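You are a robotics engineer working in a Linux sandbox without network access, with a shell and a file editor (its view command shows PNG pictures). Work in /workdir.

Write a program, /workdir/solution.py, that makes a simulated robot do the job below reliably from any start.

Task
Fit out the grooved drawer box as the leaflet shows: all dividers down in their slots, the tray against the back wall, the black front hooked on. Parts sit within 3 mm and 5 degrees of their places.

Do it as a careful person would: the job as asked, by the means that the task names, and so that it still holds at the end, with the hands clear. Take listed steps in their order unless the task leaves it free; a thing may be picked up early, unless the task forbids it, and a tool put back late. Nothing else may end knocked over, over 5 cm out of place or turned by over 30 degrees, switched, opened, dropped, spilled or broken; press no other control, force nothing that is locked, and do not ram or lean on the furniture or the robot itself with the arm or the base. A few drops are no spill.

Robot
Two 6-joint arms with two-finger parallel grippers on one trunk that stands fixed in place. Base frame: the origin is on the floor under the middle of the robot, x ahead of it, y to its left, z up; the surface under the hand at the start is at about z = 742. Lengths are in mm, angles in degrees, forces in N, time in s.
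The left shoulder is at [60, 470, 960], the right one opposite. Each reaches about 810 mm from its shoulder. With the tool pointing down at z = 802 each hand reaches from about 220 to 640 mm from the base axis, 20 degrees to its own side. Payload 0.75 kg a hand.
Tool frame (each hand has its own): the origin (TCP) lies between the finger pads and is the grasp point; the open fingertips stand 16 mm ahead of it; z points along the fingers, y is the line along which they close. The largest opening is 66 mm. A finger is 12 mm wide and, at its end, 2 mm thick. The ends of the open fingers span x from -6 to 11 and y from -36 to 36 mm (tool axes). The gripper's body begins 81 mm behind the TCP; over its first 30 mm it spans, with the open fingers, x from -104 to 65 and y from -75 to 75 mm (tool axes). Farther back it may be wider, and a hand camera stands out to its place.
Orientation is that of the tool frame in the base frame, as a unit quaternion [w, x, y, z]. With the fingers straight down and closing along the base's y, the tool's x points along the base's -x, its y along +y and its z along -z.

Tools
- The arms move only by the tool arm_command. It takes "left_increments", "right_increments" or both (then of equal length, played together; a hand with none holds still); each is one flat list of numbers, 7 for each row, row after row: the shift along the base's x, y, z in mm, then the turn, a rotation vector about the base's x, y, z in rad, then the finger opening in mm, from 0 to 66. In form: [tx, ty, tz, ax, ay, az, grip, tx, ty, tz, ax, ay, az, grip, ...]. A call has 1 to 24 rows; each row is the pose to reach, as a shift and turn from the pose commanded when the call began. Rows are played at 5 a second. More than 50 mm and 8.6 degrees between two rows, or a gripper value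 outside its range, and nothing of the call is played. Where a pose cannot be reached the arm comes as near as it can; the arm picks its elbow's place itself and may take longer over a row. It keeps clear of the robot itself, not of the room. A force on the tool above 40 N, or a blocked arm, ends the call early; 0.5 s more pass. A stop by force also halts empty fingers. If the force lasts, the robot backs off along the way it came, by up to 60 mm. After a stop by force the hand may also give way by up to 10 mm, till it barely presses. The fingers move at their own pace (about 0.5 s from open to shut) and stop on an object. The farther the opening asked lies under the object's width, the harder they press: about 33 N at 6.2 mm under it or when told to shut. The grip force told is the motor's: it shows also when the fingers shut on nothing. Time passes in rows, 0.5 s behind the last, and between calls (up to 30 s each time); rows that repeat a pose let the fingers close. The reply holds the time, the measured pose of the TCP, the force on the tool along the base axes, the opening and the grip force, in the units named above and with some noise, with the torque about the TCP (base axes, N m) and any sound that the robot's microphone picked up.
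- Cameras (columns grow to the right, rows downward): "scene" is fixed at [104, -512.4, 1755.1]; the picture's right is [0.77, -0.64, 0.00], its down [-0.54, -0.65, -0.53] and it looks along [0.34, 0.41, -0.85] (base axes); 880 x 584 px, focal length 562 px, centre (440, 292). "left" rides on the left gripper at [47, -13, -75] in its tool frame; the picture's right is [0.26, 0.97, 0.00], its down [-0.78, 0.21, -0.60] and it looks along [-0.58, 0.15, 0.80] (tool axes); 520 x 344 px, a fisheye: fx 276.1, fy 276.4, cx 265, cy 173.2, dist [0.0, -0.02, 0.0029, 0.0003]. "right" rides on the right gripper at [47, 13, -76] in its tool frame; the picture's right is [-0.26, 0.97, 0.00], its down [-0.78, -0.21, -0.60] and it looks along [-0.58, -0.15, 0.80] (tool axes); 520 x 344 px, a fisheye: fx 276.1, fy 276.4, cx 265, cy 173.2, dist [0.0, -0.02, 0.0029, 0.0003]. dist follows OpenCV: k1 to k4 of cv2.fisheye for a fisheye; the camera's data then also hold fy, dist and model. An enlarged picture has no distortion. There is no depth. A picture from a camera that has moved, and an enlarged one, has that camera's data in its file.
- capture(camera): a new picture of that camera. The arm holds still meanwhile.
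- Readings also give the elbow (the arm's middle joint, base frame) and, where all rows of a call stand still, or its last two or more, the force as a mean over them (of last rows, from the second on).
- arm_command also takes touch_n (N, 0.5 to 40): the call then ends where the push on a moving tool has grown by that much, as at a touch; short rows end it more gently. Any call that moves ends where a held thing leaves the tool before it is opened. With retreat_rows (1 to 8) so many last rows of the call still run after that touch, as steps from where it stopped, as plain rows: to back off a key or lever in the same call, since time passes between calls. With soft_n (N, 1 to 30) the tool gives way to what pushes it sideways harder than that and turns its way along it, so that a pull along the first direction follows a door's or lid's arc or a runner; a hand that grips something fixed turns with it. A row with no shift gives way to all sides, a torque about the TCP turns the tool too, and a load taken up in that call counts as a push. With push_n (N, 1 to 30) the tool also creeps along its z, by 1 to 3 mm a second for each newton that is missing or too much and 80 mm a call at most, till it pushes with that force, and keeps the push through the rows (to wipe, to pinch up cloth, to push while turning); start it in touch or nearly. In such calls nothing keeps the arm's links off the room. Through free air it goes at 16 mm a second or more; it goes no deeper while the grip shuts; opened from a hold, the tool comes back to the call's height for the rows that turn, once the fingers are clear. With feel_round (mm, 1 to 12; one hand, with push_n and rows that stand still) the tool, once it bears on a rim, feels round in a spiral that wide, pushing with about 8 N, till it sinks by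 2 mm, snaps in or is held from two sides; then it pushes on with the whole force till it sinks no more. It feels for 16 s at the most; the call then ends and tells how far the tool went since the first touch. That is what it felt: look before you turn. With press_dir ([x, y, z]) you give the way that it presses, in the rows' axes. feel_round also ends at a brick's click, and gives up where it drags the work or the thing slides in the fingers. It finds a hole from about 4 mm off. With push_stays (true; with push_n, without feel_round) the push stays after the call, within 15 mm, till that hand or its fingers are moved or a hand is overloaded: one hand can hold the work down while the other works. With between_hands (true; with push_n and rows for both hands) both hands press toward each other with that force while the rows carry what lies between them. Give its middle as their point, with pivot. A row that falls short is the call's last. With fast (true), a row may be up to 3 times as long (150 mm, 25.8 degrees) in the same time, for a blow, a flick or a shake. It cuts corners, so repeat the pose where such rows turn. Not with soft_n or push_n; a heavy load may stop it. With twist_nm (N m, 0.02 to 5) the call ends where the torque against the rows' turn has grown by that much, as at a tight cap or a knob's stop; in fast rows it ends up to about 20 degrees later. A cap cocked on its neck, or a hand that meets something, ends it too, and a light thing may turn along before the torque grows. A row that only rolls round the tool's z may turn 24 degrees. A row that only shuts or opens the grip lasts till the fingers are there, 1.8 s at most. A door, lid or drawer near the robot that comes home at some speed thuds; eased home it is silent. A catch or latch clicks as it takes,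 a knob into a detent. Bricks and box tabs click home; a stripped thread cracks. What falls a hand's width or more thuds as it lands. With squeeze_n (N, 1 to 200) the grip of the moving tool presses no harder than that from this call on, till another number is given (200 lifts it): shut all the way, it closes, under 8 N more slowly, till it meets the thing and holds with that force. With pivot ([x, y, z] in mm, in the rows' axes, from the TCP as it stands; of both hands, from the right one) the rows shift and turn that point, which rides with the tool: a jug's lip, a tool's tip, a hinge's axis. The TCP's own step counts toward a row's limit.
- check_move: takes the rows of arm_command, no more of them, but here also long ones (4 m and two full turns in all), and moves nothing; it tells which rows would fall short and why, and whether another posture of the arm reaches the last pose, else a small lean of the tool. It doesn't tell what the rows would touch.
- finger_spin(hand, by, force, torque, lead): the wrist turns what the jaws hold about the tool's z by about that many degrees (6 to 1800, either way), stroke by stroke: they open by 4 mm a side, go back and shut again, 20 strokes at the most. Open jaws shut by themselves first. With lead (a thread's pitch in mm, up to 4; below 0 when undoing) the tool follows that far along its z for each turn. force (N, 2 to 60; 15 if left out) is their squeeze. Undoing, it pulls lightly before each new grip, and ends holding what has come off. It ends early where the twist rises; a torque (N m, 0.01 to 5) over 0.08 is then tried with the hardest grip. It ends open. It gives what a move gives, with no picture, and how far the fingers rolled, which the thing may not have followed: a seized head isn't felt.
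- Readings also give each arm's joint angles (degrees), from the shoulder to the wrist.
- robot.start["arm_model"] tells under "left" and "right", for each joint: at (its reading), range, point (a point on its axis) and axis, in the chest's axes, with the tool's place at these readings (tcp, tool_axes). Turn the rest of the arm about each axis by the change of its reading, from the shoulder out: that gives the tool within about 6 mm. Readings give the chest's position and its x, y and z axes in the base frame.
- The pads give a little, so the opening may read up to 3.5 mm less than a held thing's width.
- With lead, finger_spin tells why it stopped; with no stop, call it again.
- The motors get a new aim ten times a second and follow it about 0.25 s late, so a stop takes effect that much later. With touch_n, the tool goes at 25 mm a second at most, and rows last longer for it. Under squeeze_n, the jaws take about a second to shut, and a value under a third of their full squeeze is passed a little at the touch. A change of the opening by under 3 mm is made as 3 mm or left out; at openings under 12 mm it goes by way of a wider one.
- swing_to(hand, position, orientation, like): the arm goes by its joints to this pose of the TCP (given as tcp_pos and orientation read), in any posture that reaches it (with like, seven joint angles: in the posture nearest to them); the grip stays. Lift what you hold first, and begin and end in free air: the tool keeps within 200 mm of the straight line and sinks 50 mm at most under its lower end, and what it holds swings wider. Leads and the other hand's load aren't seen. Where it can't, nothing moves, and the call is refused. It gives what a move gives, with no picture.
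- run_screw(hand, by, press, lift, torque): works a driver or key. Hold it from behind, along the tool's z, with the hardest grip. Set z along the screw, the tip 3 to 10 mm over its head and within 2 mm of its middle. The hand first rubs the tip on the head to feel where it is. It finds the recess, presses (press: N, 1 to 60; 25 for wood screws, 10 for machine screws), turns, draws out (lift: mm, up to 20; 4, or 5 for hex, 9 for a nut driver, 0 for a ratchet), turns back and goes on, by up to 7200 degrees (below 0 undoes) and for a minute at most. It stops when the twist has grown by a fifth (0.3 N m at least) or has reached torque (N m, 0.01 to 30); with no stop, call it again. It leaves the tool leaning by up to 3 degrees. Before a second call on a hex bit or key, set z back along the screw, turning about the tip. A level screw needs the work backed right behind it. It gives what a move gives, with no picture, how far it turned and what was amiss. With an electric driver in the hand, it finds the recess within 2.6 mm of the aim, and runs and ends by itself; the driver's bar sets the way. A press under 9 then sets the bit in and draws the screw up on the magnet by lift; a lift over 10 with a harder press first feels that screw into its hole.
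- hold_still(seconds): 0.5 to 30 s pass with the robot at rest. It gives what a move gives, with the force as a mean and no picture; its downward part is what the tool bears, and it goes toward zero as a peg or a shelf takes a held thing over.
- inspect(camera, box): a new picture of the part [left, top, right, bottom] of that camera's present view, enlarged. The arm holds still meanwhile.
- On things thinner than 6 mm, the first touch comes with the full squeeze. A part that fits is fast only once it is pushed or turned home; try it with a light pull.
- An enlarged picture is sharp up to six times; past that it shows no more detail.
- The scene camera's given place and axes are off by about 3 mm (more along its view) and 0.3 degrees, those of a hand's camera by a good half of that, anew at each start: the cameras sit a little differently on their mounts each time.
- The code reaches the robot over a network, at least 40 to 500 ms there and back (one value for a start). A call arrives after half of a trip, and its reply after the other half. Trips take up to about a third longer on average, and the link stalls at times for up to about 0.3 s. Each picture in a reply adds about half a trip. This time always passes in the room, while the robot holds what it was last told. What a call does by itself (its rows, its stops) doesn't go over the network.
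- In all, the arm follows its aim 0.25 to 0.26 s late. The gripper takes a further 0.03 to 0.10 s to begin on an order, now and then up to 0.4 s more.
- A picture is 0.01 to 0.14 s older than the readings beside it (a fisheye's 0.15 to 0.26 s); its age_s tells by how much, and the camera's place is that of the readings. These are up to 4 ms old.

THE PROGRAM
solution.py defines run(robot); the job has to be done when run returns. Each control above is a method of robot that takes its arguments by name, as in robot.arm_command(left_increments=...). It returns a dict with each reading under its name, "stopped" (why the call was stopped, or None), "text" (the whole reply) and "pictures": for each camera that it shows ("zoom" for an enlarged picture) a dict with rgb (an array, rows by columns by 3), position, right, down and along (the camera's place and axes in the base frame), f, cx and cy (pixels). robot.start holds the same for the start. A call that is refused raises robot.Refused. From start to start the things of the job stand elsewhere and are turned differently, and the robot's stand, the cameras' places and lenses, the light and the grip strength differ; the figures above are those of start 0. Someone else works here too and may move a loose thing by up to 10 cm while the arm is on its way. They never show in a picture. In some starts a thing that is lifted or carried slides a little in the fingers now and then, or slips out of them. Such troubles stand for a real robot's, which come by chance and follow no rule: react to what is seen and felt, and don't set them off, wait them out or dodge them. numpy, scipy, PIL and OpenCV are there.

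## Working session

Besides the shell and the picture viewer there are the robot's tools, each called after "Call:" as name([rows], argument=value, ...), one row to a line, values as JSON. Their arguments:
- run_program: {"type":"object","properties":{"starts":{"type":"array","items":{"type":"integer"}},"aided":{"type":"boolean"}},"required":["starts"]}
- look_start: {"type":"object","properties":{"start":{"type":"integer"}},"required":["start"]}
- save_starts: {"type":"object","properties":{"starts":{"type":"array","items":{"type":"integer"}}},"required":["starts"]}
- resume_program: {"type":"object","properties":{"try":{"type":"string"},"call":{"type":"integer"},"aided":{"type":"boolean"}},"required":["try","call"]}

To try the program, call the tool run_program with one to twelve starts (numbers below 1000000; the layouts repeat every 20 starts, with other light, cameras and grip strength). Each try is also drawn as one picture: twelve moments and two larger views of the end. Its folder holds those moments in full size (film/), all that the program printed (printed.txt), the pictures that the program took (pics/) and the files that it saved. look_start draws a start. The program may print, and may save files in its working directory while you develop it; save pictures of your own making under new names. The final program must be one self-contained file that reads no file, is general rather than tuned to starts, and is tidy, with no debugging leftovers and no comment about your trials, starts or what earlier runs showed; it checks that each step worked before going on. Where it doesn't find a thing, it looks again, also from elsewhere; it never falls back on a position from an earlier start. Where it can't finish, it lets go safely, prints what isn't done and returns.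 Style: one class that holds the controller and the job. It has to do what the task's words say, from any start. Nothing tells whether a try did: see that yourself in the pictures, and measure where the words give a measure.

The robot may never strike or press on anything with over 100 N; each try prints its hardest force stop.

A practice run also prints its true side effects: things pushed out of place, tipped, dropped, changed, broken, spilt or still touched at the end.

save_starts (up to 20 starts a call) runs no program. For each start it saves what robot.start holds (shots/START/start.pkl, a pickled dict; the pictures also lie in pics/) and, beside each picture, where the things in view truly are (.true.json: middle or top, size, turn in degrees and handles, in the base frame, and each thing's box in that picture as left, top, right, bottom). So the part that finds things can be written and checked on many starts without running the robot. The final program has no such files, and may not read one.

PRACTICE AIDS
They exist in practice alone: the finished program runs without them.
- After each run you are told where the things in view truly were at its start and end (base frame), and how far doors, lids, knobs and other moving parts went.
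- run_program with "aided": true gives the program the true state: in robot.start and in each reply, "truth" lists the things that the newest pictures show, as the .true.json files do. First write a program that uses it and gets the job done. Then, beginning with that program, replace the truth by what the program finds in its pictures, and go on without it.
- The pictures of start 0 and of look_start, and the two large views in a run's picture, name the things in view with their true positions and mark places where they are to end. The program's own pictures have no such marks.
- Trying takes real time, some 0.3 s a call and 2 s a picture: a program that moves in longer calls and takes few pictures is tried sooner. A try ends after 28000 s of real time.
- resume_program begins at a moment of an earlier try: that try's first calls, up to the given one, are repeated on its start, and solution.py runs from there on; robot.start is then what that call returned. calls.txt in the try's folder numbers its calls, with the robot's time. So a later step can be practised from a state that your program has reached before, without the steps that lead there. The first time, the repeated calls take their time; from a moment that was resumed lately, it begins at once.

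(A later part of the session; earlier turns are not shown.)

```bash
cd /workdir/work; cat src/5_motion.py src/6_look.py
```

```text
    # ------------------------------------------------------------ moving

    @staticmethod
    def read_tool(reply, hand):
        w, x, y, z = reply[hand + "_orientation"]
        return pose(Rotation.from_quat([x, y, z, w]).as_matrix(), reply[hand + "_tcp_pos"])

    def note(self, reply):
        """Takes in a reply's readings. The farther a hand went, the less its local error holds."""
        for hand, arm in self.arms.items():
            tool = self.read_tool(reply, hand)
            step = difference(tool, forward(hand, arm.q))
            arm.q, arm.opening = joints(hand, tool), reply[hand + "_opening"]
            arm.posture = reply[hand + "_joint angles"]
            keep = np.exp(-0.005 - np.linalg.norm(step[:3]) / 250 - np.linalg.norm(step[3:]) / 0.8)
            frame = self.frames[hand]
            frame.local = between(np.eye(4), frame.local, keep)
            self.transform(hand, keep * np.eye(len(self.cov))[frame.at])
            self.loosen(hand, (1 - keep ** 2) * ARM_SLACK)
        return not reply["stopped"]

    def rest(self, seconds=0.5):
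        self.note(self.robot.hold_still(seconds=seconds))
        self.check_loads()

    def check_loads(self):
        """Fingers that have shut on a part have lost it: that interrupts the step at hand."""
        for hand, arm in self.arms.items():
            name = self.held(hand)
            if name and arm.opening < 2:
                self.attach(name, None)
                raise InterruptedError(f"the {name} slipped out of the fingers")

    def anchor(self, hand):
        """After a stop the commanded pose is unknown: sets it anew, where the hand is."""
        arm = self.arms[hand]
        arm.command = forward(hand, arm.q - arm.sag)
        x, y, z, w = Rotation.from_matrix(arm.command[:3, :3]).as_quat().tolist()
        try:
            arm.adrift = not self.note(self.robot.swing_to(
                hand=hand, position=arm.command[:3, 3].tolist(), orientation=[w, x, y, z], like=arm.posture))
        except self.robot.Refused:
            pass

    def play(self, rows):
        """Sends rows of commanded joint angles, equally many for each hand; False if stopped."""
        for first in range(0, len(next(iter(rows.values()))), 24):
            increments = {}
            for hand, path in rows.items():
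                arm = self.arms[hand]
                tools = [forward(hand, q) for q in path[first:first + 24]]
                increments[hand + "_increments"] = [
                    float(v) for M in tools for v in (*difference(M, arm.command), arm.grip)]
                arm.command = tools[-1]
            if not self.note(self.robot.arm_command(**increments)):
                for hand in rows:
                    arm = self.arms[hand]
                    arm.command, arm.adrift, arm.onward = forward(hand, arm.q - arm.sag), True, None
                self.rest()
                return False
            self.check_loads()
        return True

    def aim(self, hand, tools):
        """The joint readings at which the tool truly has these poses."""
        base, offsets, slack = (self.frames[hand + part].local for part in (" base", " joints", ""))
        return joints(hand, inverse(base) @ tools @ inverse(slack)) - offsets

    def follow(self, paths, learn=True, pause=True):
        """Goes through joint readings, leading each joint by its friction while it has to move.

        Without a pause, the joints stay under their lead, and the next path goes on from this one.
        """
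        rows, ways = {}, {}
        for hand, path in paths.items():
            arm = self.arms[hand]
            if arm.adrift:
                self.anchor(hand)
            way, idle, rows[hand] = np.zeros(6), np.zeros(6), []
            last = arm.q if arm.onward is None else arm.onward
            for q in [*path, path[-1], path[-1]][:len(path) + 2 * pause]:
                moved = np.abs(q - last) > LEAST_STEP
                way, last = np.where(moved, np.sign(q - last), way), np.where(moved, q, last)
                idle = (idle + 1) * ~moved
                rows[hand].append(q - arm.sag + way * arm.friction * (idle < 3))
            rows[hand].append(path[-1] - arm.sag if pause else rows[hand][-1])
            ways[hand], arm.onward = way, None if pause else path[-1]
        if not self.play(rows):
            return False
        for hand, way in ways.items() if learn else ():
            arm = self.arms[hand]
            short = (paths[hand][-1] - arm.q) * np.abs(way)
            usual = np.clip(short, -0.35 * DEG, 0.35 * DEG)
            arm.friction = np.clip(arm.friction + 0.15 * usual * way, 0.4 * FRICTION, 2 * FRICTION)
            arm.sag = np.clip(arm.sag - 0.2 * usual - 0.8 * (short - usual),
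                              SAG - 2 * FRICTION, SAG + 2.5 * FRICTION)
        return True

    def glide(self, hand, goal, pace=8.0, learn=True):
        """Moves the tool straight to a pose, by so many mm a row."""
        start = self.where(hand)
        way = difference(goal, start)
        count = int(max(np.linalg.norm(way[:3]), 200 * np.linalg.norm(way[3:])) / pace) + 1
        tools = np.array([between(start, goal, k / count) for k in range(1, count + 1)])
        return self.follow({hand: self.aim(hand, tools)}, learn)

    def settle(self, hand, goal, tolerance, points=FINGERTIP[None, :3, 3], tries=5):
        """Corrects in free air until points of the tool are that near their places, sideways."""
        for _ in range(tries):
            miss = np.abs(carry(self.where(hand), points) - carry(goal, points))
            if np.hypot(miss[:, 0], miss[:, 1]).max() < tolerance and miss[:, 2].max() < 2 * tolerance:
                return True
            self.glide(hand, goal)
        return False

    def jaws(self, hand, opening):
        arm = self.arms[hand]
        if abs(arm.grip - opening) >= 3:
            arm.grip = float(opening)
            self.play({hand: [joints(hand, arm.command)] * 3})
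        return arm.opening

    def route(self, hand, goal):
        """The joint path to a pose that is short and keeps clear, and its least gap on the way."""
        start, solid, routes = self.where(hand), self.obstacles(hand), []
        for lift, reach in [(0, 600), *product((40, 80, 130, 200), (590, 520, 440))]:
            stops = [start, raised(hand, start, lift, reach), raised(hand, goal, lift, reach), goal]
            stops = self.aim(hand, np.array(stops))
            path = [stops[0]]
            for a, b in zip(stops, stops[1:]):
                count = int(np.abs((b - a) * [18, 18, 12, 9, 9, 9]).sum() * 0.9) + 1
                path += [a + (b - a) * k / count for k in range(1, count + 1)]
            tools = np.array([self.frames[hand + " base"].local
                              @ forward(hand, q + self.frames[hand + " joints"].local) for q in path])
            gaps = self.clearance(hand, tools, solid)
            ends = np.minimum(*(np.linalg.norm(tools[:, :3, 3] - end[:3, 3], axis=1) * 0.5 + edge
                                for end, edge in ((start, gaps[0]), (goal, gaps[-1]))))
            lack = np.maximum(np.minimum(ends, 35) - gaps, 0).max()
            routes.append((len(path) + 3 * lack, lack, path[1:]))
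            if lack == 0 and not lift:
                break
        return min(routes, key=lambda option: option[0])[1:]

    def travel(self, hand, goal, make_way=True):
        """Takes the hand through free air to a pose; an empty other hand makes way."""
        other = other_hand(hand)
        for _ in range(3):
            path = self.route(hand, goal)[1]
            gaps = self.clearance(hand, np.array([forward(hand, q) for q in path]), self.arm_solids(other))
            if make_way and self.arms[other].grip > 0 and min(gaps[-1], gaps.min() + max(43 - gaps[0], 0)) < 40:
                self.travel(other, self.parking(other), make_way=False)
                path = self.route(hand, goal)[1]
            if self.follow({hand: path}, learn=False):
                if np.abs(self.arms[hand].q - path[-1]).max() < 4 * DEG:
                    return True
                self.arms[hand].adrift = True
        return False

    def parking(self, hand):
        """A pose off the table in which the arm hides the least from the scene camera."""
        out = np.sign(SHOULDER[hand][1])
        table = np.array(list(product(range(300, 701, 50), range(-600, 601, 60), [780.0])))
        options = []
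        for waist, lean in product((-75, -45, 25, 55, 85), (-25, 10)):
            tool = forward(hand, np.array([out * waist, lean, 100 - lean, 0, 80, 0]) * DEG)
            tool = shift(z=1020 - tool[2, 3]) @ tool
            shade = hidden(self.where("scene")[:3, 3], table, self.arm_solids(hand, tool, 15)).sum()
            options.append((shade + (8 if waist < 0 else 0) + abs(waist - 40) / 30, tool))
        return min(options, key=lambda option: option[0])[1]

    def park(self, hand):
        self.travel(hand, self.parking(hand))

    # ------------------------------------------------------------ looking

    def photograph(self, camera, points):
        """An enlarged view of these points, or None where the camera does not face them."""
        lens = self.lenses[camera]
        M, J = self.locate(camera)
        size = np.array(lens["rgb"].shape[1::-1])
        u = lens_pixels(lens, carry(inverse(M), points))
        margin = 5 + 2 * lens["f"] * np.sqrt(np.trace(J[3:] @ self.cov @ J[3:].T) / 3)
        middle, half = (u.max(0) + u.min(0)) / 2, np.maximum(np.ptp(u, axis=0) / 2 + margin, size / 12)
        low, high = np.clip(middle - half, 0, size), np.clip(middle + half, 0, size)
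        if (high - low).min() < 25:
            return None
        hand = camera.split()[0]
        picture = self.robot.inspect(camera=hand, box=[int(v) for v in (*low, *high)])["pictures"]["zoom"]
        return make_view(camera, picture, M)

    def screens(self, camera, without=()):
        """The blocks that may hide something from a camera."""
        return np.concatenate([self.solids(self.things(without), 0.3)] + [
            self.arm_solids(hand, grow=4, lens=not camera.startswith(hand)) for hand in HANDS])

    def shown(self, view, points):
        """Which of a grid of points the view shows, free of the arms and of known things."""
        coarse = points[::3, ::3].reshape(-1, 3)
        free = (in_picture(view, pixels(view, coarse), 2)
                & in_frame(self.lenses[view.camera], carry(inverse(view.pose), coarse)))
        screens = self.screens(view.camera, view.sought)
        screens[:, :, 4] += 4
        for part in np.array_split(np.nonzero(free)[0], 8):
            free[part] = ~hidden(view.pose[:3, 3], coarse[part], screens)
        free = free.reshape(points[::3, ::3].shape[:2]).repeat(3, 0).repeat(3, 1)
        return free[:points.shape[0], :points.shape[1]]

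    def visible(self, camera, eye, name, moved=np.eye(4), screens=None):
        """The edge samples of a thing that a camera at this pose would see, were it so moved."""
        members = self.members(name)
        edges = np.concatenate([carry_edges(self.where(part), self.frames[part].shape.edges)
                                for part in members])
        edges = edges[in_frame(self.lenses[camera], carry(inverse(eye) @ moved, edges[:, :3]))]
        unmoved = carry(inverse(moved), eye[None, :3, 3])[0]
        edges = edges[~hidden(unmoved, edges[:, :3], self.solids(members, -0.15))]
        screens = self.screens(camera, members) if screens is None else screens
        edges = edges[~hidden(eye[:3, 3], carry(moved, edges[:, :3]), screens)]
        across = 0.4 * edge_slopes(unmoved, edges, 0)[:, :3]
        behind = edges[:, :3] + 9 * unit(edges[:, :3] - unmoved)
        crease = np.logical_and(*(hidden(unmoved, behind + side * across, self.solids(members))
                                  for side in (1, -1)))
        edges[crease, 6] *= 0.4
        return edges

    def relation(self, view, name):
        """A thing's pose, and the twist about it that each unknown gives it against the camera."""
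        (view.pose, K), (M, J) = self.locate(view.camera), self.locate(name)
        return M, adjoint(shift(*-M[:3, 3])) @ (J - K)

    def sights(self, views, name, moved=np.eye(4)):
        """The views that would show enough of a thing so moved, each with the edges that it shows."""
        found = []
        for view in views:
            view.pose = self.where(view.camera)
            edges = self.visible(view.camera, view.pose, name, moved)
            edges = edges[in_picture(view, pixels(view, carry(moved, edges[:, :3])), 3)]
            if len(edges) >= 4:
                found.append((view, edges))
        return found if sum(len(edges) for _, edges in found) >= 10 else []

    def match(self, views, name, doubt=np.zeros((6, 6))):
        """Where these views show a thing, allowing for some more doubt; None if too little shows."""
        sights = self.sights(views, name)
        if not sights:
            return None
        M, G = self.relation(sights[0][0], name)
        A = adjoint(pose(M[:3, :3], (0, 0, 0)))
        prior = G @ self.cov @ G.T + A @ self.about_grip(name, doubt) @ A.T
        twist = rough_fit(sights, M[:3, 3], prior, self.rng)
        sights = self.sights(views, name, motion(twist, M[:3, 3]))
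        return fine_fit(sights, M[:3, 3], prior, twist) if sights else None

    def accept(self, name, found):
        view = found.views[0]
        M, G = self.relation(view, name)
        seen = inverse(view.pose) @ motion(found.twist, M[:3, 3]) @ M
        for _ in range(3):
            link = self.cov @ G.T
            self.correct(link @ np.linalg.solve(G @ link, difference(view.pose @ seen, M)))
            M, G = self.relation(view, name)
        for view, information in zip(found.views, found.information):
            G = self.relation(view, name)[1]
            link = self.cov @ G.T
            self.cov -= link @ np.linalg.solve(np.eye(6) + information @ G @ link, information) @ link.T
        self.cov = (self.cov + self.cov.T) / 2
        if self.is_doubtful(name):
            self.weigh_side(found.views, name)

    def weigh_side(self, views, name):
        """Gathers evidence on which way round a nearly symmetric thing stands."""
        M, frame = self.where(name), self.frames[name]
        for sign, moved in (1, np.eye(4)), (-1, M @ HALF_TURN @ inverse(M)):
            for view, edges in self.sights(views, name, moved):
                frame.side += sign * (edge_offsets(view, carry_edges(moved, edges), 1.2)[1] - 0.4).sum()
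        if frame.side < 0:
            self.turn_round(name)

    def fit(self, views, name):
        """Takes in what views show of a thing; gives the fit's score, or 0 if it is hidden."""
        found = self.match(views, name)
        if found is None:
            return 0
        parent = self.frames[name].parent
        if parent in HANDS or found.score < SURE_FIT:
            doubt = SLID if parent else MOVED
            other = self.match(views, name, doubt)
            if other and other.score > max(found.score + 0.08, POOR_FIT) and other.count > 0.7 * found.count:
                self.loosen(name, doubt)
                found = other
        if found.score > POOR_FIT:
            self.accept(name, found)
        return found.score

    def look(self, cameras, names):
        """Looks at things with these cameras; gives each thing's best score."""
        points = np.concatenate([carry(self.where(part), corners(self.frames[part].shape.solids))
                                 for name in names for part in self.members(name)])
        return self.study([self.photograph(camera, points) for camera in cameras], names)

    def look_closely(self, cameras, names):
        """The same, with pictures of just the ends of the last thing, where they show."""
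        M, views = self.where(names[-1]), []
        for camera in cameras:
            seen = carry(inverse(M), self.visible(camera, self.where(camera), names[-1])[:, :3])
            regions = [region for region in end_regions(self.frames[names[-1]].shape)
                       if ((seen[:, 0] > region[0, 0]) & (seen[:, 0] < region[-1, 0])).sum() >= 5]
            if regions and camera == "scene":
                regions = [np.concatenate(regions)]
            views += [self.photograph(camera, carry(M, region)) for region in regions]
        return self.study(views, names)

    def study(self, views, names):
        """Fits the first thing camera by camera, which places them, and the others in all views at once."""
        self.rest()
        views = list(filter(None, views))
        first = [self.fit([view for view in views if view.camera == camera], names[0])
                 for camera in dict.fromkeys(view.camera for view in views)]
        return {names[0]: max(first, default=0),
                **{name: self.fit(views, name) for name in names[1:]}}

    def is_doubtful(self, name):
        frame = self.frames[name]
        return frame.shape.sided and frame.side < 25 and not self.holds_parts(name)

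    def holds_parts(self, name):
        return any(frame.parent == name for frame in self.frames.values())

    def outlooks(self, hand, target, distances=(330, 420)):
        """Tool poses, within reach and clear of everything, from which the camera faces a point."""
        mount = inverse(self.frames[hand + " camera"].local)
        tools = np.array([
            shift(*target) @ turn(2, around * DEG) @ turn(1, (180 - lean) * DEG) @ shift(z=-distance)
            @ turn(2, roll * DEG) @ turn(0, -14 * DEG) @ mount
            for around, lean, distance, roll in product(
                range(0, 360, 30), (12, 26, 38, 50), distances, range(0, 360, 60))])
        q = joints(hand, tools)
        near = np.linalg.norm(wrist_of(tools) - SHOULDER[hand], axis=1) < 585
        tools = tools[near & (q > LOWEST + 0.1).all(1) & (q < HIGHEST - 0.1).all(1)]
        tools = tools[self.rng.permutation(len(tools))[:150]]
        return tools[self.clearance(hand, tools, self.obstacles(hand), 66) > 50] if len(tools) else tools

    def watch(self, hand, name, elsewhere=False):
        """Moves an empty hand to where its camera, with the scene's, tells best how a part sits.

        A held part is to be seen both where it is and down in its seat.
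        """
        self.jaws(hand, 66)
        camera, M, host = hand + " camera", self.where(name), PARTS[name].host
        ends = carry(M, PARTS[name].shape.tips) - M[:3, 3]
        lever = np.concatenate([adjoint(shift(*-end))[:3] for end in ends])
        loose = np.linalg.inv(spread(3, 3, 3, 2, 2, 2))
        mount, scene, other = self.frames[camera].local, self.where("scene"), other_hand(hand)
        moves = [(1.0, np.eye(4))]
        if self.held(other) == name:
            moves.append((0.5, self.where(host) @ PARTS[name].seat @ inverse(M)))
        stages = [(weight, [(thing, moved if thing == name else np.eye(4), np.concatenate([
            self.solids(self.things([thing, name]), 0.3),
            self.arm_solids(other, moved @ self.where(other), 6)])) for thing in (name, host)])
            for weight, moved in moves]

        def information(source, eye, tool, things):
            own = self.arm_solids(hand, tool, 8, lens=source == "scene")
            total = np.zeros((6, 6))
            for thing, moved, screens in things:
                edges = self.visible(source, eye, thing, moved, np.concatenate([screens, own]))
                slopes = edge_slopes(carry(inverse(moved), eye[None, :3, 3])[0], edges, M[:3, 3])
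                total += np.linalg.inv((slopes.T * edges[:, 6] * 4) @ slopes + 0.1 * loose)
            return np.linalg.inv(total)

        here, ranked = self.where(hand), []
        earlier = information(camera, here @ mount, here, stages[0][1]) if elsewhere else 0
        tools = list(self.outlooks(hand, M[:3, 3])[:50])
        if not elsewhere and self.clearance(hand, here[None], self.obstacles(hand))[0] > 35:
            tools.append(here)
        for tool in tools:
            away = np.abs(joints(hand, tool) - joints(hand, here)).max()
            cost = 0.1 * away + 0.2 * (away > 0)
            for weight, things in stages:
                known = (loose + information(camera, tool @ mount, tool, things)
                         + 0.6 * information("scene", scene, tool, things) + (weight == 1) * earlier)
                cost += weight * np.log(np.trace(lever @ np.linalg.solve(known, lever.T)))
            if not elsewhere or away > 0.3:
                ranked.append((cost, tool))
        for _, tool in sorted(ranked, key=lambda option: option[0])[:8]:
            if tool is here or self.route(hand, tool)[0] < 10 and self.travel(hand, tool, make_way=False):
                return

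    def enter(self, name, M):
        """Puts a standing thing, with the parts that it holds, at a pose."""
        self.add(name, None, M, STANDING, {"box": BOX, "tray": TRAY, **HOLDERS}[name])
        for part, plan in PARTS.items():
            if plan.holder == name and part not in self.frames:
                self.add(part, name, plan.stored, PLAY, plan.shape)

    def spot(self, camera, name, middle, half):
        """Searches a stretch of the table for a standing thing with one camera."""
        low, high = np.subtract(middle, half), np.add(middle, half)
        area = np.array(list(product(*zip(low, high), [TABLE + 30])))
        view = self.photograph(camera, area)
        if view is None:
            return False
        known = name in self.frames and self.where(name)[2, 3] > 0
        before = self.where(name) if known else shift(z=-1000)
        self.enter(name, before)
        view.sought = [part for part in self.things() if name in (part, self.frames[part].parent)]
        points, rgb = plan_view(view, TABLE, low - 100, high + 100, 6.0)
        free = self.shown(view, points)
        if free.sum() > 300:
            view.table = np.median(tones(rgb)[free], 0)
            pieces = [(self.frames[part].shape, inverse(before) @ self.where(part))
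                      for part in self.members(name)]
            base = MAT if name == "box" else TABLE
            for score, M in sightings(view, pieces, base, low, high, self.shown)[:2]:
                if known and M[:2, 0] @ before[:2, 0] < 0:
                    M = M @ HALF_TURN
                if score > 0.8 and self.confirm(camera, name, M, either_way=not known):
                    return True
        self.enter(name, before)
        return False

    def confirm(self, camera, name, M, either_way):
        """Takes a close look at a sighting and keeps it if it fits well."""
        self.enter(name, M)
        view = self.photograph(camera, np.concatenate([
            carry(self.where(part), corners(self.frames[part].shape.solids)) for part in self.members(name)]))
        found = view and self.match([view], name)
        if name in HOLDERS and view and either_way:
            self.enter(name, M @ HALF_TURN)
            other = self.match([view], name)
            if other and (not found or other.score > found.score):
                found = other
            else:
                self.enter(name, M)
        if not found or found.score < POOR_FIT + 0.05 or found.count < 25:
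            return False
        self.accept(name, found)
        return True

    def find(self, name, middle=(500, 0), half=(240, 680)):
        """Searches with the scene camera and then, stretch by stretch, with the hands' cameras."""
        if self.spot("scene", name, middle, half):
            return
        strips = np.linspace(-1, 1, 1 + 2 * int(half[1] / 200)) * max(half[1] - 180, 0) + middle[1]
        for attempt, y in product(range(2), sorted(strips, key=lambda y: -abs(y))):
            hand = "left" if y > 0 else "right"
            hand = other_hand(hand) if self.held(hand) else hand
            self.jaws(hand, 66)
            target = np.array([middle[0], y, TABLE])
            tools = self.outlooks(hand, target, (480, 560))
            if len(tools):
                steep = (tools @ self.frames[hand + " camera"].local)[:, 2, 3]
                self.travel(hand, tools[np.argmax(steep + attempt * self.rng.normal(0, 100, len(tools)))])
                if self.spot(hand + " camera", name, target[:2], (half[0], 200)):
                    return
        raise RuntimeError(f"the {name} was not found")

    def find_limits(self):
        """Finds the near edge of the mat and the foot of the leaflet: the box stays between them."""
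        x, y = self.where("box")[:2, 3]
        low, high = (220, y - 450), (900, y + 450)
        view = self.photograph("scene", np.array(list(product(*zip(low, high), [TABLE]))))
        view.sought = []
        points, rgb = plan_view(view, TABLE, low, high, 4.0)
        free, tone = self.shown(view, points), tones(rgb)
        light, red, yellow = np.moveaxis(tone - np.median(tone[free & (points[..., 0] < 650)], 0), -1, 0)
        mat = largest(free & (red < -0.21) & (yellow - red > 0.03) & (light < 0))
        self.mat_edge = np.percentile(points[mat][:, 0], 1) if mat.sum() > 60 else x
        self.mat_edge = min(self.mat_edge, x - 90)
        paper = points[largest(free & (light > 0.15) & (red < -0.08) & (yellow < -0.11)
                               & (points[..., 0] > x + 100))]
        foot = shift(carry(self.where("box"), corners(BOX.solids))[:, 0].max() + 30, y, TABLE)
        width = -300, 300
        if len(paper) > 300:
            lines = []
            for yaw in np.arange(-20, 21) * DEG:
                local = carry(turn(2, -yaw), paper)
                first = np.percentile(local[:, 0], 0.3)
                lines.append((local[local[:, 0] < first + 10, 1], turn(2, yaw) @ shift(first - 3, 0, TABLE)))
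            along, foot = max(lines, key=lambda line: len(line[0]))
            width = min(along.min(), along.max() - 430), max(along.max(), along.min() + 430)
        self.fixtures = np.concatenate([self.fixtures, blocks(
            cuboids([[0, 200, *width, 0, 130], [45, 200, *width, 130, 270]]), foot)])
```

```bash
cd /workdir/work; cat src/7a_plan.py src/7b_job.py src/8_end.py
```

```text
    # ------------------------------------------------------------ planning

    def options(self, name, hand, ignored=()):
        """The grips, with their costs, that serve both where a part stands and in its seat.

        A grip is the tool's pose in the frame of the part, which may first be turned round.
        """
        form = PARTS[name].shape
        hold = form.holds
        tools, spot, lean = grips(hold.spots, hold.side, form.height - hold.depth, range(-50, 51, 10))
        room = gap(carry(seat_in_box(name) @ tools, hand_points(hold.thickness + LET_GO)),
                   fitted_before(name)).min(1)
        cost = (spot / hold.easy) ** 2 + (lean / (30 * DEG)) ** 2 + crowding(room)
        around = np.concatenate([self.fixtures, self.solids(self.things([name, *ignored]))])
        found = []
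        for turned in [False] if form.sided else [False, True]:
            at = self.where(name) @ turn(2, np.pi * turned) @ tools
            total = cost + np.maximum(workable(hand, at), workable(hand, shift(z=50) @ at))
            for k in np.nonzero(np.isfinite(total))[0]:
                room = gap(carry(at[k], hand_points(hold.thickness + STRADDLE)), around).min()
                found.append(Record(cost=total[k] + crowding(room), grip=tools[k], turned=turned,
                                    hand=hand, start=at[k]))
        return [option for option in found if np.isfinite(option.cost)]

    def seat_costs(self, name, boxes):
        """For each pose of the box, the least cost of fitting a part, and the better hand."""
        costs = np.full((2, len(boxes)), np.inf)
        for k, hand in enumerate(HANDS):
            options = self.options(name, hand, ["box", *self.done])
            if options:
                wrists = wrist_of(seat_in_box(name) @ np.array([option.grip for option in options]))
                level = np.float32(carry(boxes, wrists) - SHOULDER[hand])
                rise = level[..., 2] + PARTS[name].shape.entry + 15
                reach = np.hypot(np.hypot(level[..., 0], level[..., 1]), np.maximum(rise, -level[..., 2]))
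                cost = stretch_cost(reach + 4) + [option.cost for option in options]
                if self.frames[name].parent not in ("box", "tray"):
                    tips = np.array([option.start @ FINGERTIP for option in options])[:, :3, 3]
                    local = np.float32(carry(np.linalg.inv(boxes), tips))
                    outside = np.linalg.norm(np.maximum(np.abs(local[..., :2]) - (172, 122), 0), axis=-1)
                    below = BOX.height - local[..., 2]
                    cost += np.where(below > 0, crowding(outside - 0.5 * below - 18), 0)
                costs[k] = cost.min(1)
        return costs.min(0), HANDS[costs.min(1).argmin()]

    def choose(self, name):
        """The best hand and grip for a part, with the box where it is; None if there is none."""
        seat = self.where("box") @ seat_in_box(name)
        around = np.concatenate([self.fixtures, self.solids(self.things([name, "box", *self.done]))])
        options = self.options(name, "left") + self.options(name, "right")
        for option in options:
            hand, at = option.hand, seat @ option.grip
            above = shift(z=PARTS[name].shape.entry + 15) @ at
            option.cost += (max(workable(hand, at), workable(hand, above))
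                            + 0.1 * (joints(hand, at) - joints(hand, option.start))[5] ** 2
                            + crowding(gap(carry(at, hand_points(40)), around).min() - 6))
        best = min(options, key=lambda option: option.cost, default=None)
        return best if best and np.isfinite(best.cost) else None

    def floor_room(self, boxes, outline):
        """For each pose of the box, the gap from an outline on it to what else is on the table."""
        taken = np.ones((800, 500), np.uint8)
        origin = np.array([0, -800])
        for block in np.concatenate([self.fixtures[1:], self.solids(self.things(["box", *self.done]))]):
            points = (corners([np.c_[-block[:, 4], block[:, 4]]]) - block[:, 3]) @ block[:, :3]
            cv2.fillConvexPoly(taken, cv2.convexHull(np.int32(np.rint((points[:, :2] - origin) / 2))), 0)
        distance = 2 * (cv2.distanceTransform(taken, cv2.DIST_L2, 5)
                        - cv2.distanceTransform(1 - taken, cv2.DIST_L2, 5))
        room = []
        for some in np.array_split(boxes, 20):
            cells = np.clip(np.rint((carry(some, outline)[..., :2] - origin) / 2), 0, (499, 799)).astype(int)
            room.append(distance[cells[..., 1], cells[..., 0]].min(1))
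        return np.concatenate(room)

    def box_route(self, names, must_move=False):
        """Poses along which to slide the box for the coming parts; none if it stands well."""
        size = 25, 33, 72
        cells = np.indices(size).reshape(3, -1).T
        start = np.ravel_multi_index((12, 16, 0), size)
        M = self.where("box")
        boxes = turn(2, np.arctan2(M[1, 0], M[0, 0]) + cells[:, 2] * 5 * DEG)
        boxes[:, :3, 3] = np.c_[M[:2, 3] + (cells[:, :2] - (12, 16)) * 12.0, np.full(len(cells), MAT)]
        room = self.floor_room(boxes, ring((-172, 172), (-122, 122)))
        room = np.minimum(room, boxes[:, 0, 3] - self.mat_edge - 20)
        free = room >= min(4, room[start])
        toll = 1 + (np.maximum(22 - room, 0) / 8) ** 2
        ways = []
        for step in list(product((-1, 0, 1), repeat=3))[14:]:
            to = np.ravel_multi_index((cells + step).T, size, mode=("clip", "clip", "wrap"))
            at = np.nonzero(free & free[to])[0]
            ways.append((0.05 * np.linalg.norm(step) * (toll[at] + toll[to[at]]) / 2, at, to[at]))
        weight, at, to = map(np.concatenate, zip(*ways))
        graph = coo_matrix((weight, (at, to)), shape=(len(cells),) * 2)
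        effort, previous = dijkstra(graph, directed=False, indices=start, return_predecessors=True)
        ends = np.nonzero(np.isfinite(effort) & (cells[:, 2] % 2 == 0) & (cells[:, :2].sum(1) % 2 == 0))[0]
        total = effort[ends] + WORTH_A_MOVE * (ends != start) + 0.2 * toll[ends]
        total[must_move & (effort[ends] < 0.2)] = np.inf
        weight, first = 1.0, None
        for name in names:
            cost, hand = self.seat_costs(name, boxes[ends])
            if name == "front":
                cost += crowding(self.floor_room(boxes[ends], ring((-215, -172), (-135, 135))) / 2)
            weight = 0.1 if first not in (None, hand) else weight
            total += weight * np.minimum(cost, 7) if first else cost
            first, weight = first or hand, min(weight, 0.6)
        if not np.isfinite(total.min()):
            raise RuntimeError(f"the box has no place where the {names[0]} can be put in")
        path = [ends[total.argmin()]]
        while path[-1] != start:
            path.append(previous[path[-1]])
        path = boxes[path[::-1]]
        smooth = [between(b, between(a, c, 0.5), 0.5) for a, b, c in zip(path, path[1:], path[2:])]
        return [path[0], *smooth, path[-1]] if len(path) > 1 else []

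    def wall_grips(self, hand, path):
        """Pinches on the box's walls, with how many poses of a path each can follow and its cost."""
        tools, lean = [], []
        for quarter in range(4):
            spots, side = (range(-135, 136, 45), -116) if quarter % 2 == 0 else (range(-80, 81, 40), -166)
            some = grips(spots, side, 65, (-40, -20, 0, 20, 40))
            tools.extend(turn(2, quarter * np.pi / 2) @ some[0])
            lean.extend(some[2])
        points = hand_points(12 + STRADDLE)
        inside = self.solids(["box", *self.done])
        around = np.concatenate([self.fixtures, self.solids(self.things(["box", *self.done]))])
        found = []
        for tool, angle in zip(tools, lean):
            along = np.array(path) @ tool
            cost = workable(hand, along)
            cost[1:][np.abs(np.diff(joints(hand, along)[:, 5])) > 1] = np.inf
            if (np.isfinite(cost[1] + workable(hand, shift(z=35) @ along[0]))
                    and gap(carry(along[0], points), inside).min() > 5):
                cost[gap(carry(along, points), around).min(1) < 10] = np.inf
                count = np.argmin(np.r_[np.isfinite(cost), False])
                if count > 1:
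                    found.append(Record(grip=tool, count=count, hand=hand,
                                        cost=0.5 * cost[:count].max() + (angle / (35 * DEG)) ** 2))
        return found

    def drag_grips(self, path):
        """The pinches, one for each hand if that can be, that take the box farthest along a path."""
        left, right = ([] if self.held(hand) else self.wall_grips(hand, path) for hand in HANDS)
        pairs = []
        for a, b in product(left, right):
            apart = np.linalg.norm((a.grip - b.grip)[:2, 3])
            if apart > 150:
                count = min(a.count, b.count)
                pairs.append((a.cost + b.cost + 250 / apart + 2 * (count < len(path)) - 0.5 * count, count, a, b))
        for _, count, a, b in sorted(pairs, key=lambda pair: pair[0])[:200]:
            if all(self.clearance("left", (M @ a.grip)[None], self.arm_solids("right", M @ b.grip))[0] > 35
                   for M in (path[0], path[count // 2], path[count - 1])):
                return count, [a, b]
        if not left + right:
            raise RuntimeError("no hand can take hold of the box")
        best = min(left + right, key=lambda one: one.cost - 0.5 * min(one.count, 6))
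        return min(best.count, 6), [best]


    # ------------------------------------------------------------ taking hold

    def supports(self, name):
        """What a thing stands in, from the table up, and the thing itself."""
        parent = self.frames[name].parent
        return [*self.supports(parent), name] if parent else [name]

    def has_stayed(self, name, before, limit):
        change = difference(self.where(name), before)
        return np.linalg.norm(change[:3]) < limit and np.linalg.norm(change[3:]) < limit / 150

    def approach(self, hand, name, grip, make_way=True):
        """Brings the open hand over a grip and looks; tells whether the thing is where it was."""
        before, names = self.where(name), self.supports(name)
        self.jaws(hand, 66)
        if not self.travel(hand, raised(hand, before @ grip, 95, 594), make_way):
            return False
        if self.look(["scene", hand + " camera"], names)[names[0]] < POOR_FIT:
            self.find(names[0], self.where(names[0])[:2, 3], (130, 130))
            return False
        return self.has_stayed(name, before, 15)

    def take(self, hand, name, grip, hold):
        """Lowers the fingers astride a wall and shuts them; tells whether they hold it."""
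        before, lift = self.where(name), shift(z=hold.depth + 12)
        self.jaws(hand, hold.thickness + STRADDLE)
        self.glide(hand, lift @ before @ grip, 15)
        self.look([hand + " camera"], self.supports(name))
        if self.has_stayed(name, before, 10):
            goal = self.where(name) @ grip
            self.settle(hand, lift @ goal, 2.0)
            self.glide(hand, goal, 6, learn=False)
            if abs(difference(self.where(hand), goal)[2]) < 7:
                self.settle(hand, goal, 1.2, tries=2)
            if abs(difference(self.where(hand), goal)[2]) < 4 and -3.5 < self.jaws(hand, 0) - hold.thickness < 3:
                return True
        self.withdraw(hand, hold.thickness + STRADDLE)
        return False

    def withdraw(self, hand, opening, rise=45):
        self.jaws(hand, opening)
        self.glide(hand, shift(z=rise) @ self.where(hand), 10, learn=False)

    def drag(self, path):
        """Slides the box along as much of a path as one hold on its walls allows."""
        count, pinches = self.drag_grips(path)
        hands = [pinch.hand for pinch in pinches]
        if not all(self.approach(pinch.hand, "box", pinch.grip, pinch is pinches[0]) for pinch in pinches):
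            return
        if all(self.take(pinch.hand, "box", pinch.grip, BOX.holds) for pinch in pinches):
            grip = {hand: inverse(self.where("box")) @ self.where(hand) for hand in hands}
            path = [self.where("box"), *path[1:count]]
            poses = np.array([between(a, b, share) for a, b in zip(path, path[1:]) for share in (0.5, 1)])
            self.follow({hand: self.aim(hand, shift(z=-1) @ poses @ grip[hand]) for hand in hands}, learn=False)
            M = between(*[self.where(hand) @ inverse(grip[hand]) for hand in (hands[0], hands[-1])], 0.5)
            self.add("box", None, shift(*M[:2, 3], MAT) @ turn(2, np.arctan2(M[1, 0], M[0, 0])), STANDING)
        holding = [hand for hand in hands if self.arms[hand].grip == 0]
        for hand in holding:
            self.jaws(hand, BOX.holds.thickness + STRADDLE)
        for hand in holding:
            self.withdraw(hand, BOX.holds.thickness + STRADDLE, 60)
        self.jaws(hands[0], 66)
        if self.look(["scene", hands[0] + " camera"], ["box"])["box"] < POOR_FIT:
            self.find("box", self.where("box")[:2, 3], (130, 130))

    def shift_box(self, name):
        """Slides the box till this part, and the next ones if possible, can be put in."""
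        coming = [name] + [part for part in PARTS if part != name and part not in self.done]
        for attempt in range(7):
            reachable = self.choose(name) is not None
            path = self.box_route(coming, must_move=not reachable)
            if not path or reachable and attempt > 2:
                return
            self.drag(path)

    def pick(self, name):
        """Takes hold of a part; gives the hand, or None if that failed."""
        option = self.choose(name)
        if option is None:
            return None
        hand, grip = option.hand, option.grip.copy()
        if option.turned:
            self.turn_round(name)
        if not (self.approach(hand, name, grip) and self.take(hand, name, grip, PARTS[name].shape.holds)):
            return None
        grip[[0, 2], 3] = (inverse(self.where(name)) @ self.where(hand))[[0, 2], 3]
        self.add(name, hand, inverse(grip), np.zeros((6, 6)))
        self.loosen(name, GRIPPED)
        return hand

    # ------------------------------------------------------------ fitting

    def ends(self, name):
        """How far the two tips of a part are from their seats: along, across and above."""
        plan = PARTS[name]
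        tips = plan.shape.tips
        return carry(inverse(self.where(plan.host) @ plan.seat) @ self.where(name), tips) - tips

    def is_seated(self, name):
        off = self.ends(name)
        return off[:, 2].max() < 2 and np.linalg.norm(off.mean(0)) < 2.4

    def observe(self, name, hand, touched=False):
        """Looks closely at a part and at what it goes into, and tells whether both were made out.

        A touch may have shifted either.
        """
        names = [*self.supports(PARTS[name].host), name]
        cameras = [other_hand(hand) + " camera", "scene"]
        self.loosen(name, TOUCHED if touched else CARRIED)
        for host in names[:-1] if touched else ():
            self.loosen(host, NUDGED)
        scores = self.look_closely(cameras, names)
        if scores["box"] < SURE_FIT or scores[name] < POOR_FIT:
            scores = self.look(cameras, names)
        if scores["box"] < POOR_FIT:
            self.find("box", self.where("box")[:2, 3], (130, 130))
        return min(scores["box"], scores[name]) > POOR_FIT

    def oversee(self, name, hand, elsewhere=False):
        """Has the free hand take up a good viewpoint and look; tries others if the part is not made out."""
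        for attempt in range(3):
            self.watch(other_hand(hand), name, elsewhere or attempt > 0)
            self.look([other_hand(hand) + " camera"], ["box", name])
            if self.observe(name, hand):
                return True
        return False

    def carrying(self, name, height, aside=(0.0, 0.0)):
        """The tool's pose that puts a held part so far above and beside its seat."""
        plan = PARTS[name]
        return self.where(plan.host) @ plan.seat @ shift(*aside, height) @ inverse(self.frames[name].local)

    def hover(self, name, hand, aside):
        """Brings a held part level and close over the rim, by sight."""
        rim = PARTS[name].shape.entry
        for attempt in range(6):
            off = self.ends(name) - [*aside, rim]
            low = off[:, 2].min()
            if low > 2 and np.abs(off[:, :2]).max() < 2.5 + attempt / 2 and off[:, 2].max() < 14:
                return
            if low < 2:
                self.glide(hand, shift(z=11 - low) @ self.where(hand), 5)
            self.glide(hand, self.carrying(name, rim + 10, aside))
            self.observe(name, hand, touched=low < 2)

    def pass_level(self, name, hand, level, aside):
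        """Runs up to a height till the readings show the part true over its slots, then goes on down."""
        def path(heights):
            return {hand: self.aim(hand, np.array([self.carrying(name, level + h, aside) for h in heights]))}

        for attempt in range(10):
            self.arms[hand].onward = None
            self.follow(path([9, 12, 12, 9, 6.5, 4]), pause=False)
            miss = np.abs(self.ends(name)[:, :2] - aside).max(0)
            if (miss < np.multiply((0.4, 0.8), 1 + attempt / 8)).all():
                break
        self.follow(path([1.5, -1, -3.5, -6, -8]), learn=False)

    def lower(self, name, hand, aside):
        """Takes a held part down to its seat, step by step.

        An end that lags rubs or rests on something: the part is then levelled, led a little farther
        from that end's wall, and run up to that height again.
        """
        rim, lean, setbacks, before = PARTS[name].shape.entry, 0.0, 0, np.inf
        while setbacks < 8:
            heights = self.ends(name)[:, 2]
            top, lag = heights.max(), heights[1] - heights[0]
            if top < min(2 + 0.5 * setbacks, 3.5):
                return True
            if top < min(rim - 3, before - 2) and abs(lag) < 3.5:
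                step = 7 if top > rim - 7 else 16
                self.glide(hand, self.carrying(name, top - step if top > step + 3 else -2, (lean, aside)),
                           3, learn=False)
            else:
                if top < rim + 2:
                    setbacks += 1
                    lean = (np.clip(lean - 0.4 * np.sign(lag), -1.2, 1.2) if abs(lag) > 2
                            else (0, 0, 0.5, -0.5)[setbacks % 4])
                    self.glide(hand, self.carrying(name, top + 2, (lean, aside)), 3, learn=False)
                    if top > rim - 6 or setbacks % 2 == 0:
                        self.oversee(name, hand, elsewhere=True)
                elif np.isfinite(before):
                    setbacks += 1
                if top > rim - 6:
                    top = rim
                    self.hover(name, hand, (lean, aside))
                self.pass_level(name, hand, top, (lean, aside))
            before = top
            self.observe(name, hand, touched=True)
        return False

    def insert(self, name, hand):
        """Carries a part over its seat, unless it is there, puts it in and lets go."""
        plan = PARTS[name]
        form = plan.shape
        aside = -5.0 if name == "tray" else 0.0
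        if np.abs(self.ends(name)[:, :2]).max() > 25:
            self.glide(hand, shift(z=60) @ self.where(hand))
            self.travel(hand, self.carrying(name, form.entry + 30, (0, -12 if name == "front" else aside)))
        if not self.oversee(name, hand):
            raise RuntimeError(f"the {name} cannot be made out in the hand")
        if self.ends(name)[:, 2].min() > form.entry:
            self.hover(name, hand, (0, aside))
            if len(self.visible("scene", self.where("scene"), name)) < 0.12 * len(form.edges):
                self.oversee(name, hand, elsewhere=True)
        if not self.lower(name, hand, aside) and self.ends(name)[:, 2].max() > form.entry - 8:
            return
        if name == "tray":
            self.glide(hand, self.carrying(name, 0, (0, 3)), 3, learn=False)
            self.observe(name, hand, touched=True)
        self.attach(name, plan.host)
        self.withdraw(hand, form.holds.thickness + LET_GO, 70)
        if not (self.observe(name, hand, touched=True) and self.is_seated(name)):
            self.oversee(name, hand, elsewhere=True)

    def place(self, name):
        """Fetches a part and fits it, till it is seen to sit in its place."""
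        for _ in range(8):
            try:
                hand = self.frames[name].parent
                if hand not in HANDS:
                    self.shift_box(name)
                    hand = self.pick(name)
                if hand:
                    self.insert(name, hand)
            except InterruptedError as trouble:
                print(trouble)
                self.recover(name)
            if self.frames[name].parent == PARTS[name].host and self.is_seated(name):
                self.done.append(name)
                return
        raise RuntimeError(f"the {name} did not go in")

    def recover(self, name):
        raise RuntimeError(f"the {name} was lost")

    # ------------------------------------------------------------ the job

    def survey(self):
        for hand in HANDS:
            self.park(hand)
        for name in "box", "divider rack", "front holder", "tray", "small holder":
            self.find(name)
        self.find_limits()

    def review(self):
        """Looks once more at the parts that can still be reached, and refits any that has shifted."""
        for name in "tray", "front":
            self.oversee(name, "right")
            if not self.is_seated(name):
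                self.done.remove(name)
                self.place(name)

    def work(self):
        try:
            self.survey()
            for name in PARTS:
                self.place(name)
            self.review()
        except (RuntimeError, self.robot.Refused) as trouble:
            print(f"Stopped: {trouble}.")
        for hand in HANDS:
            if not self.held(hand):
                self.park(hand)
        missing = [name for name in PARTS if name not in self.done]
        print("Not fitted: " + ", ".join(missing) if missing else "All parts are fitted.")


def run(robot):
    DrawerFitter(robot).work()
```

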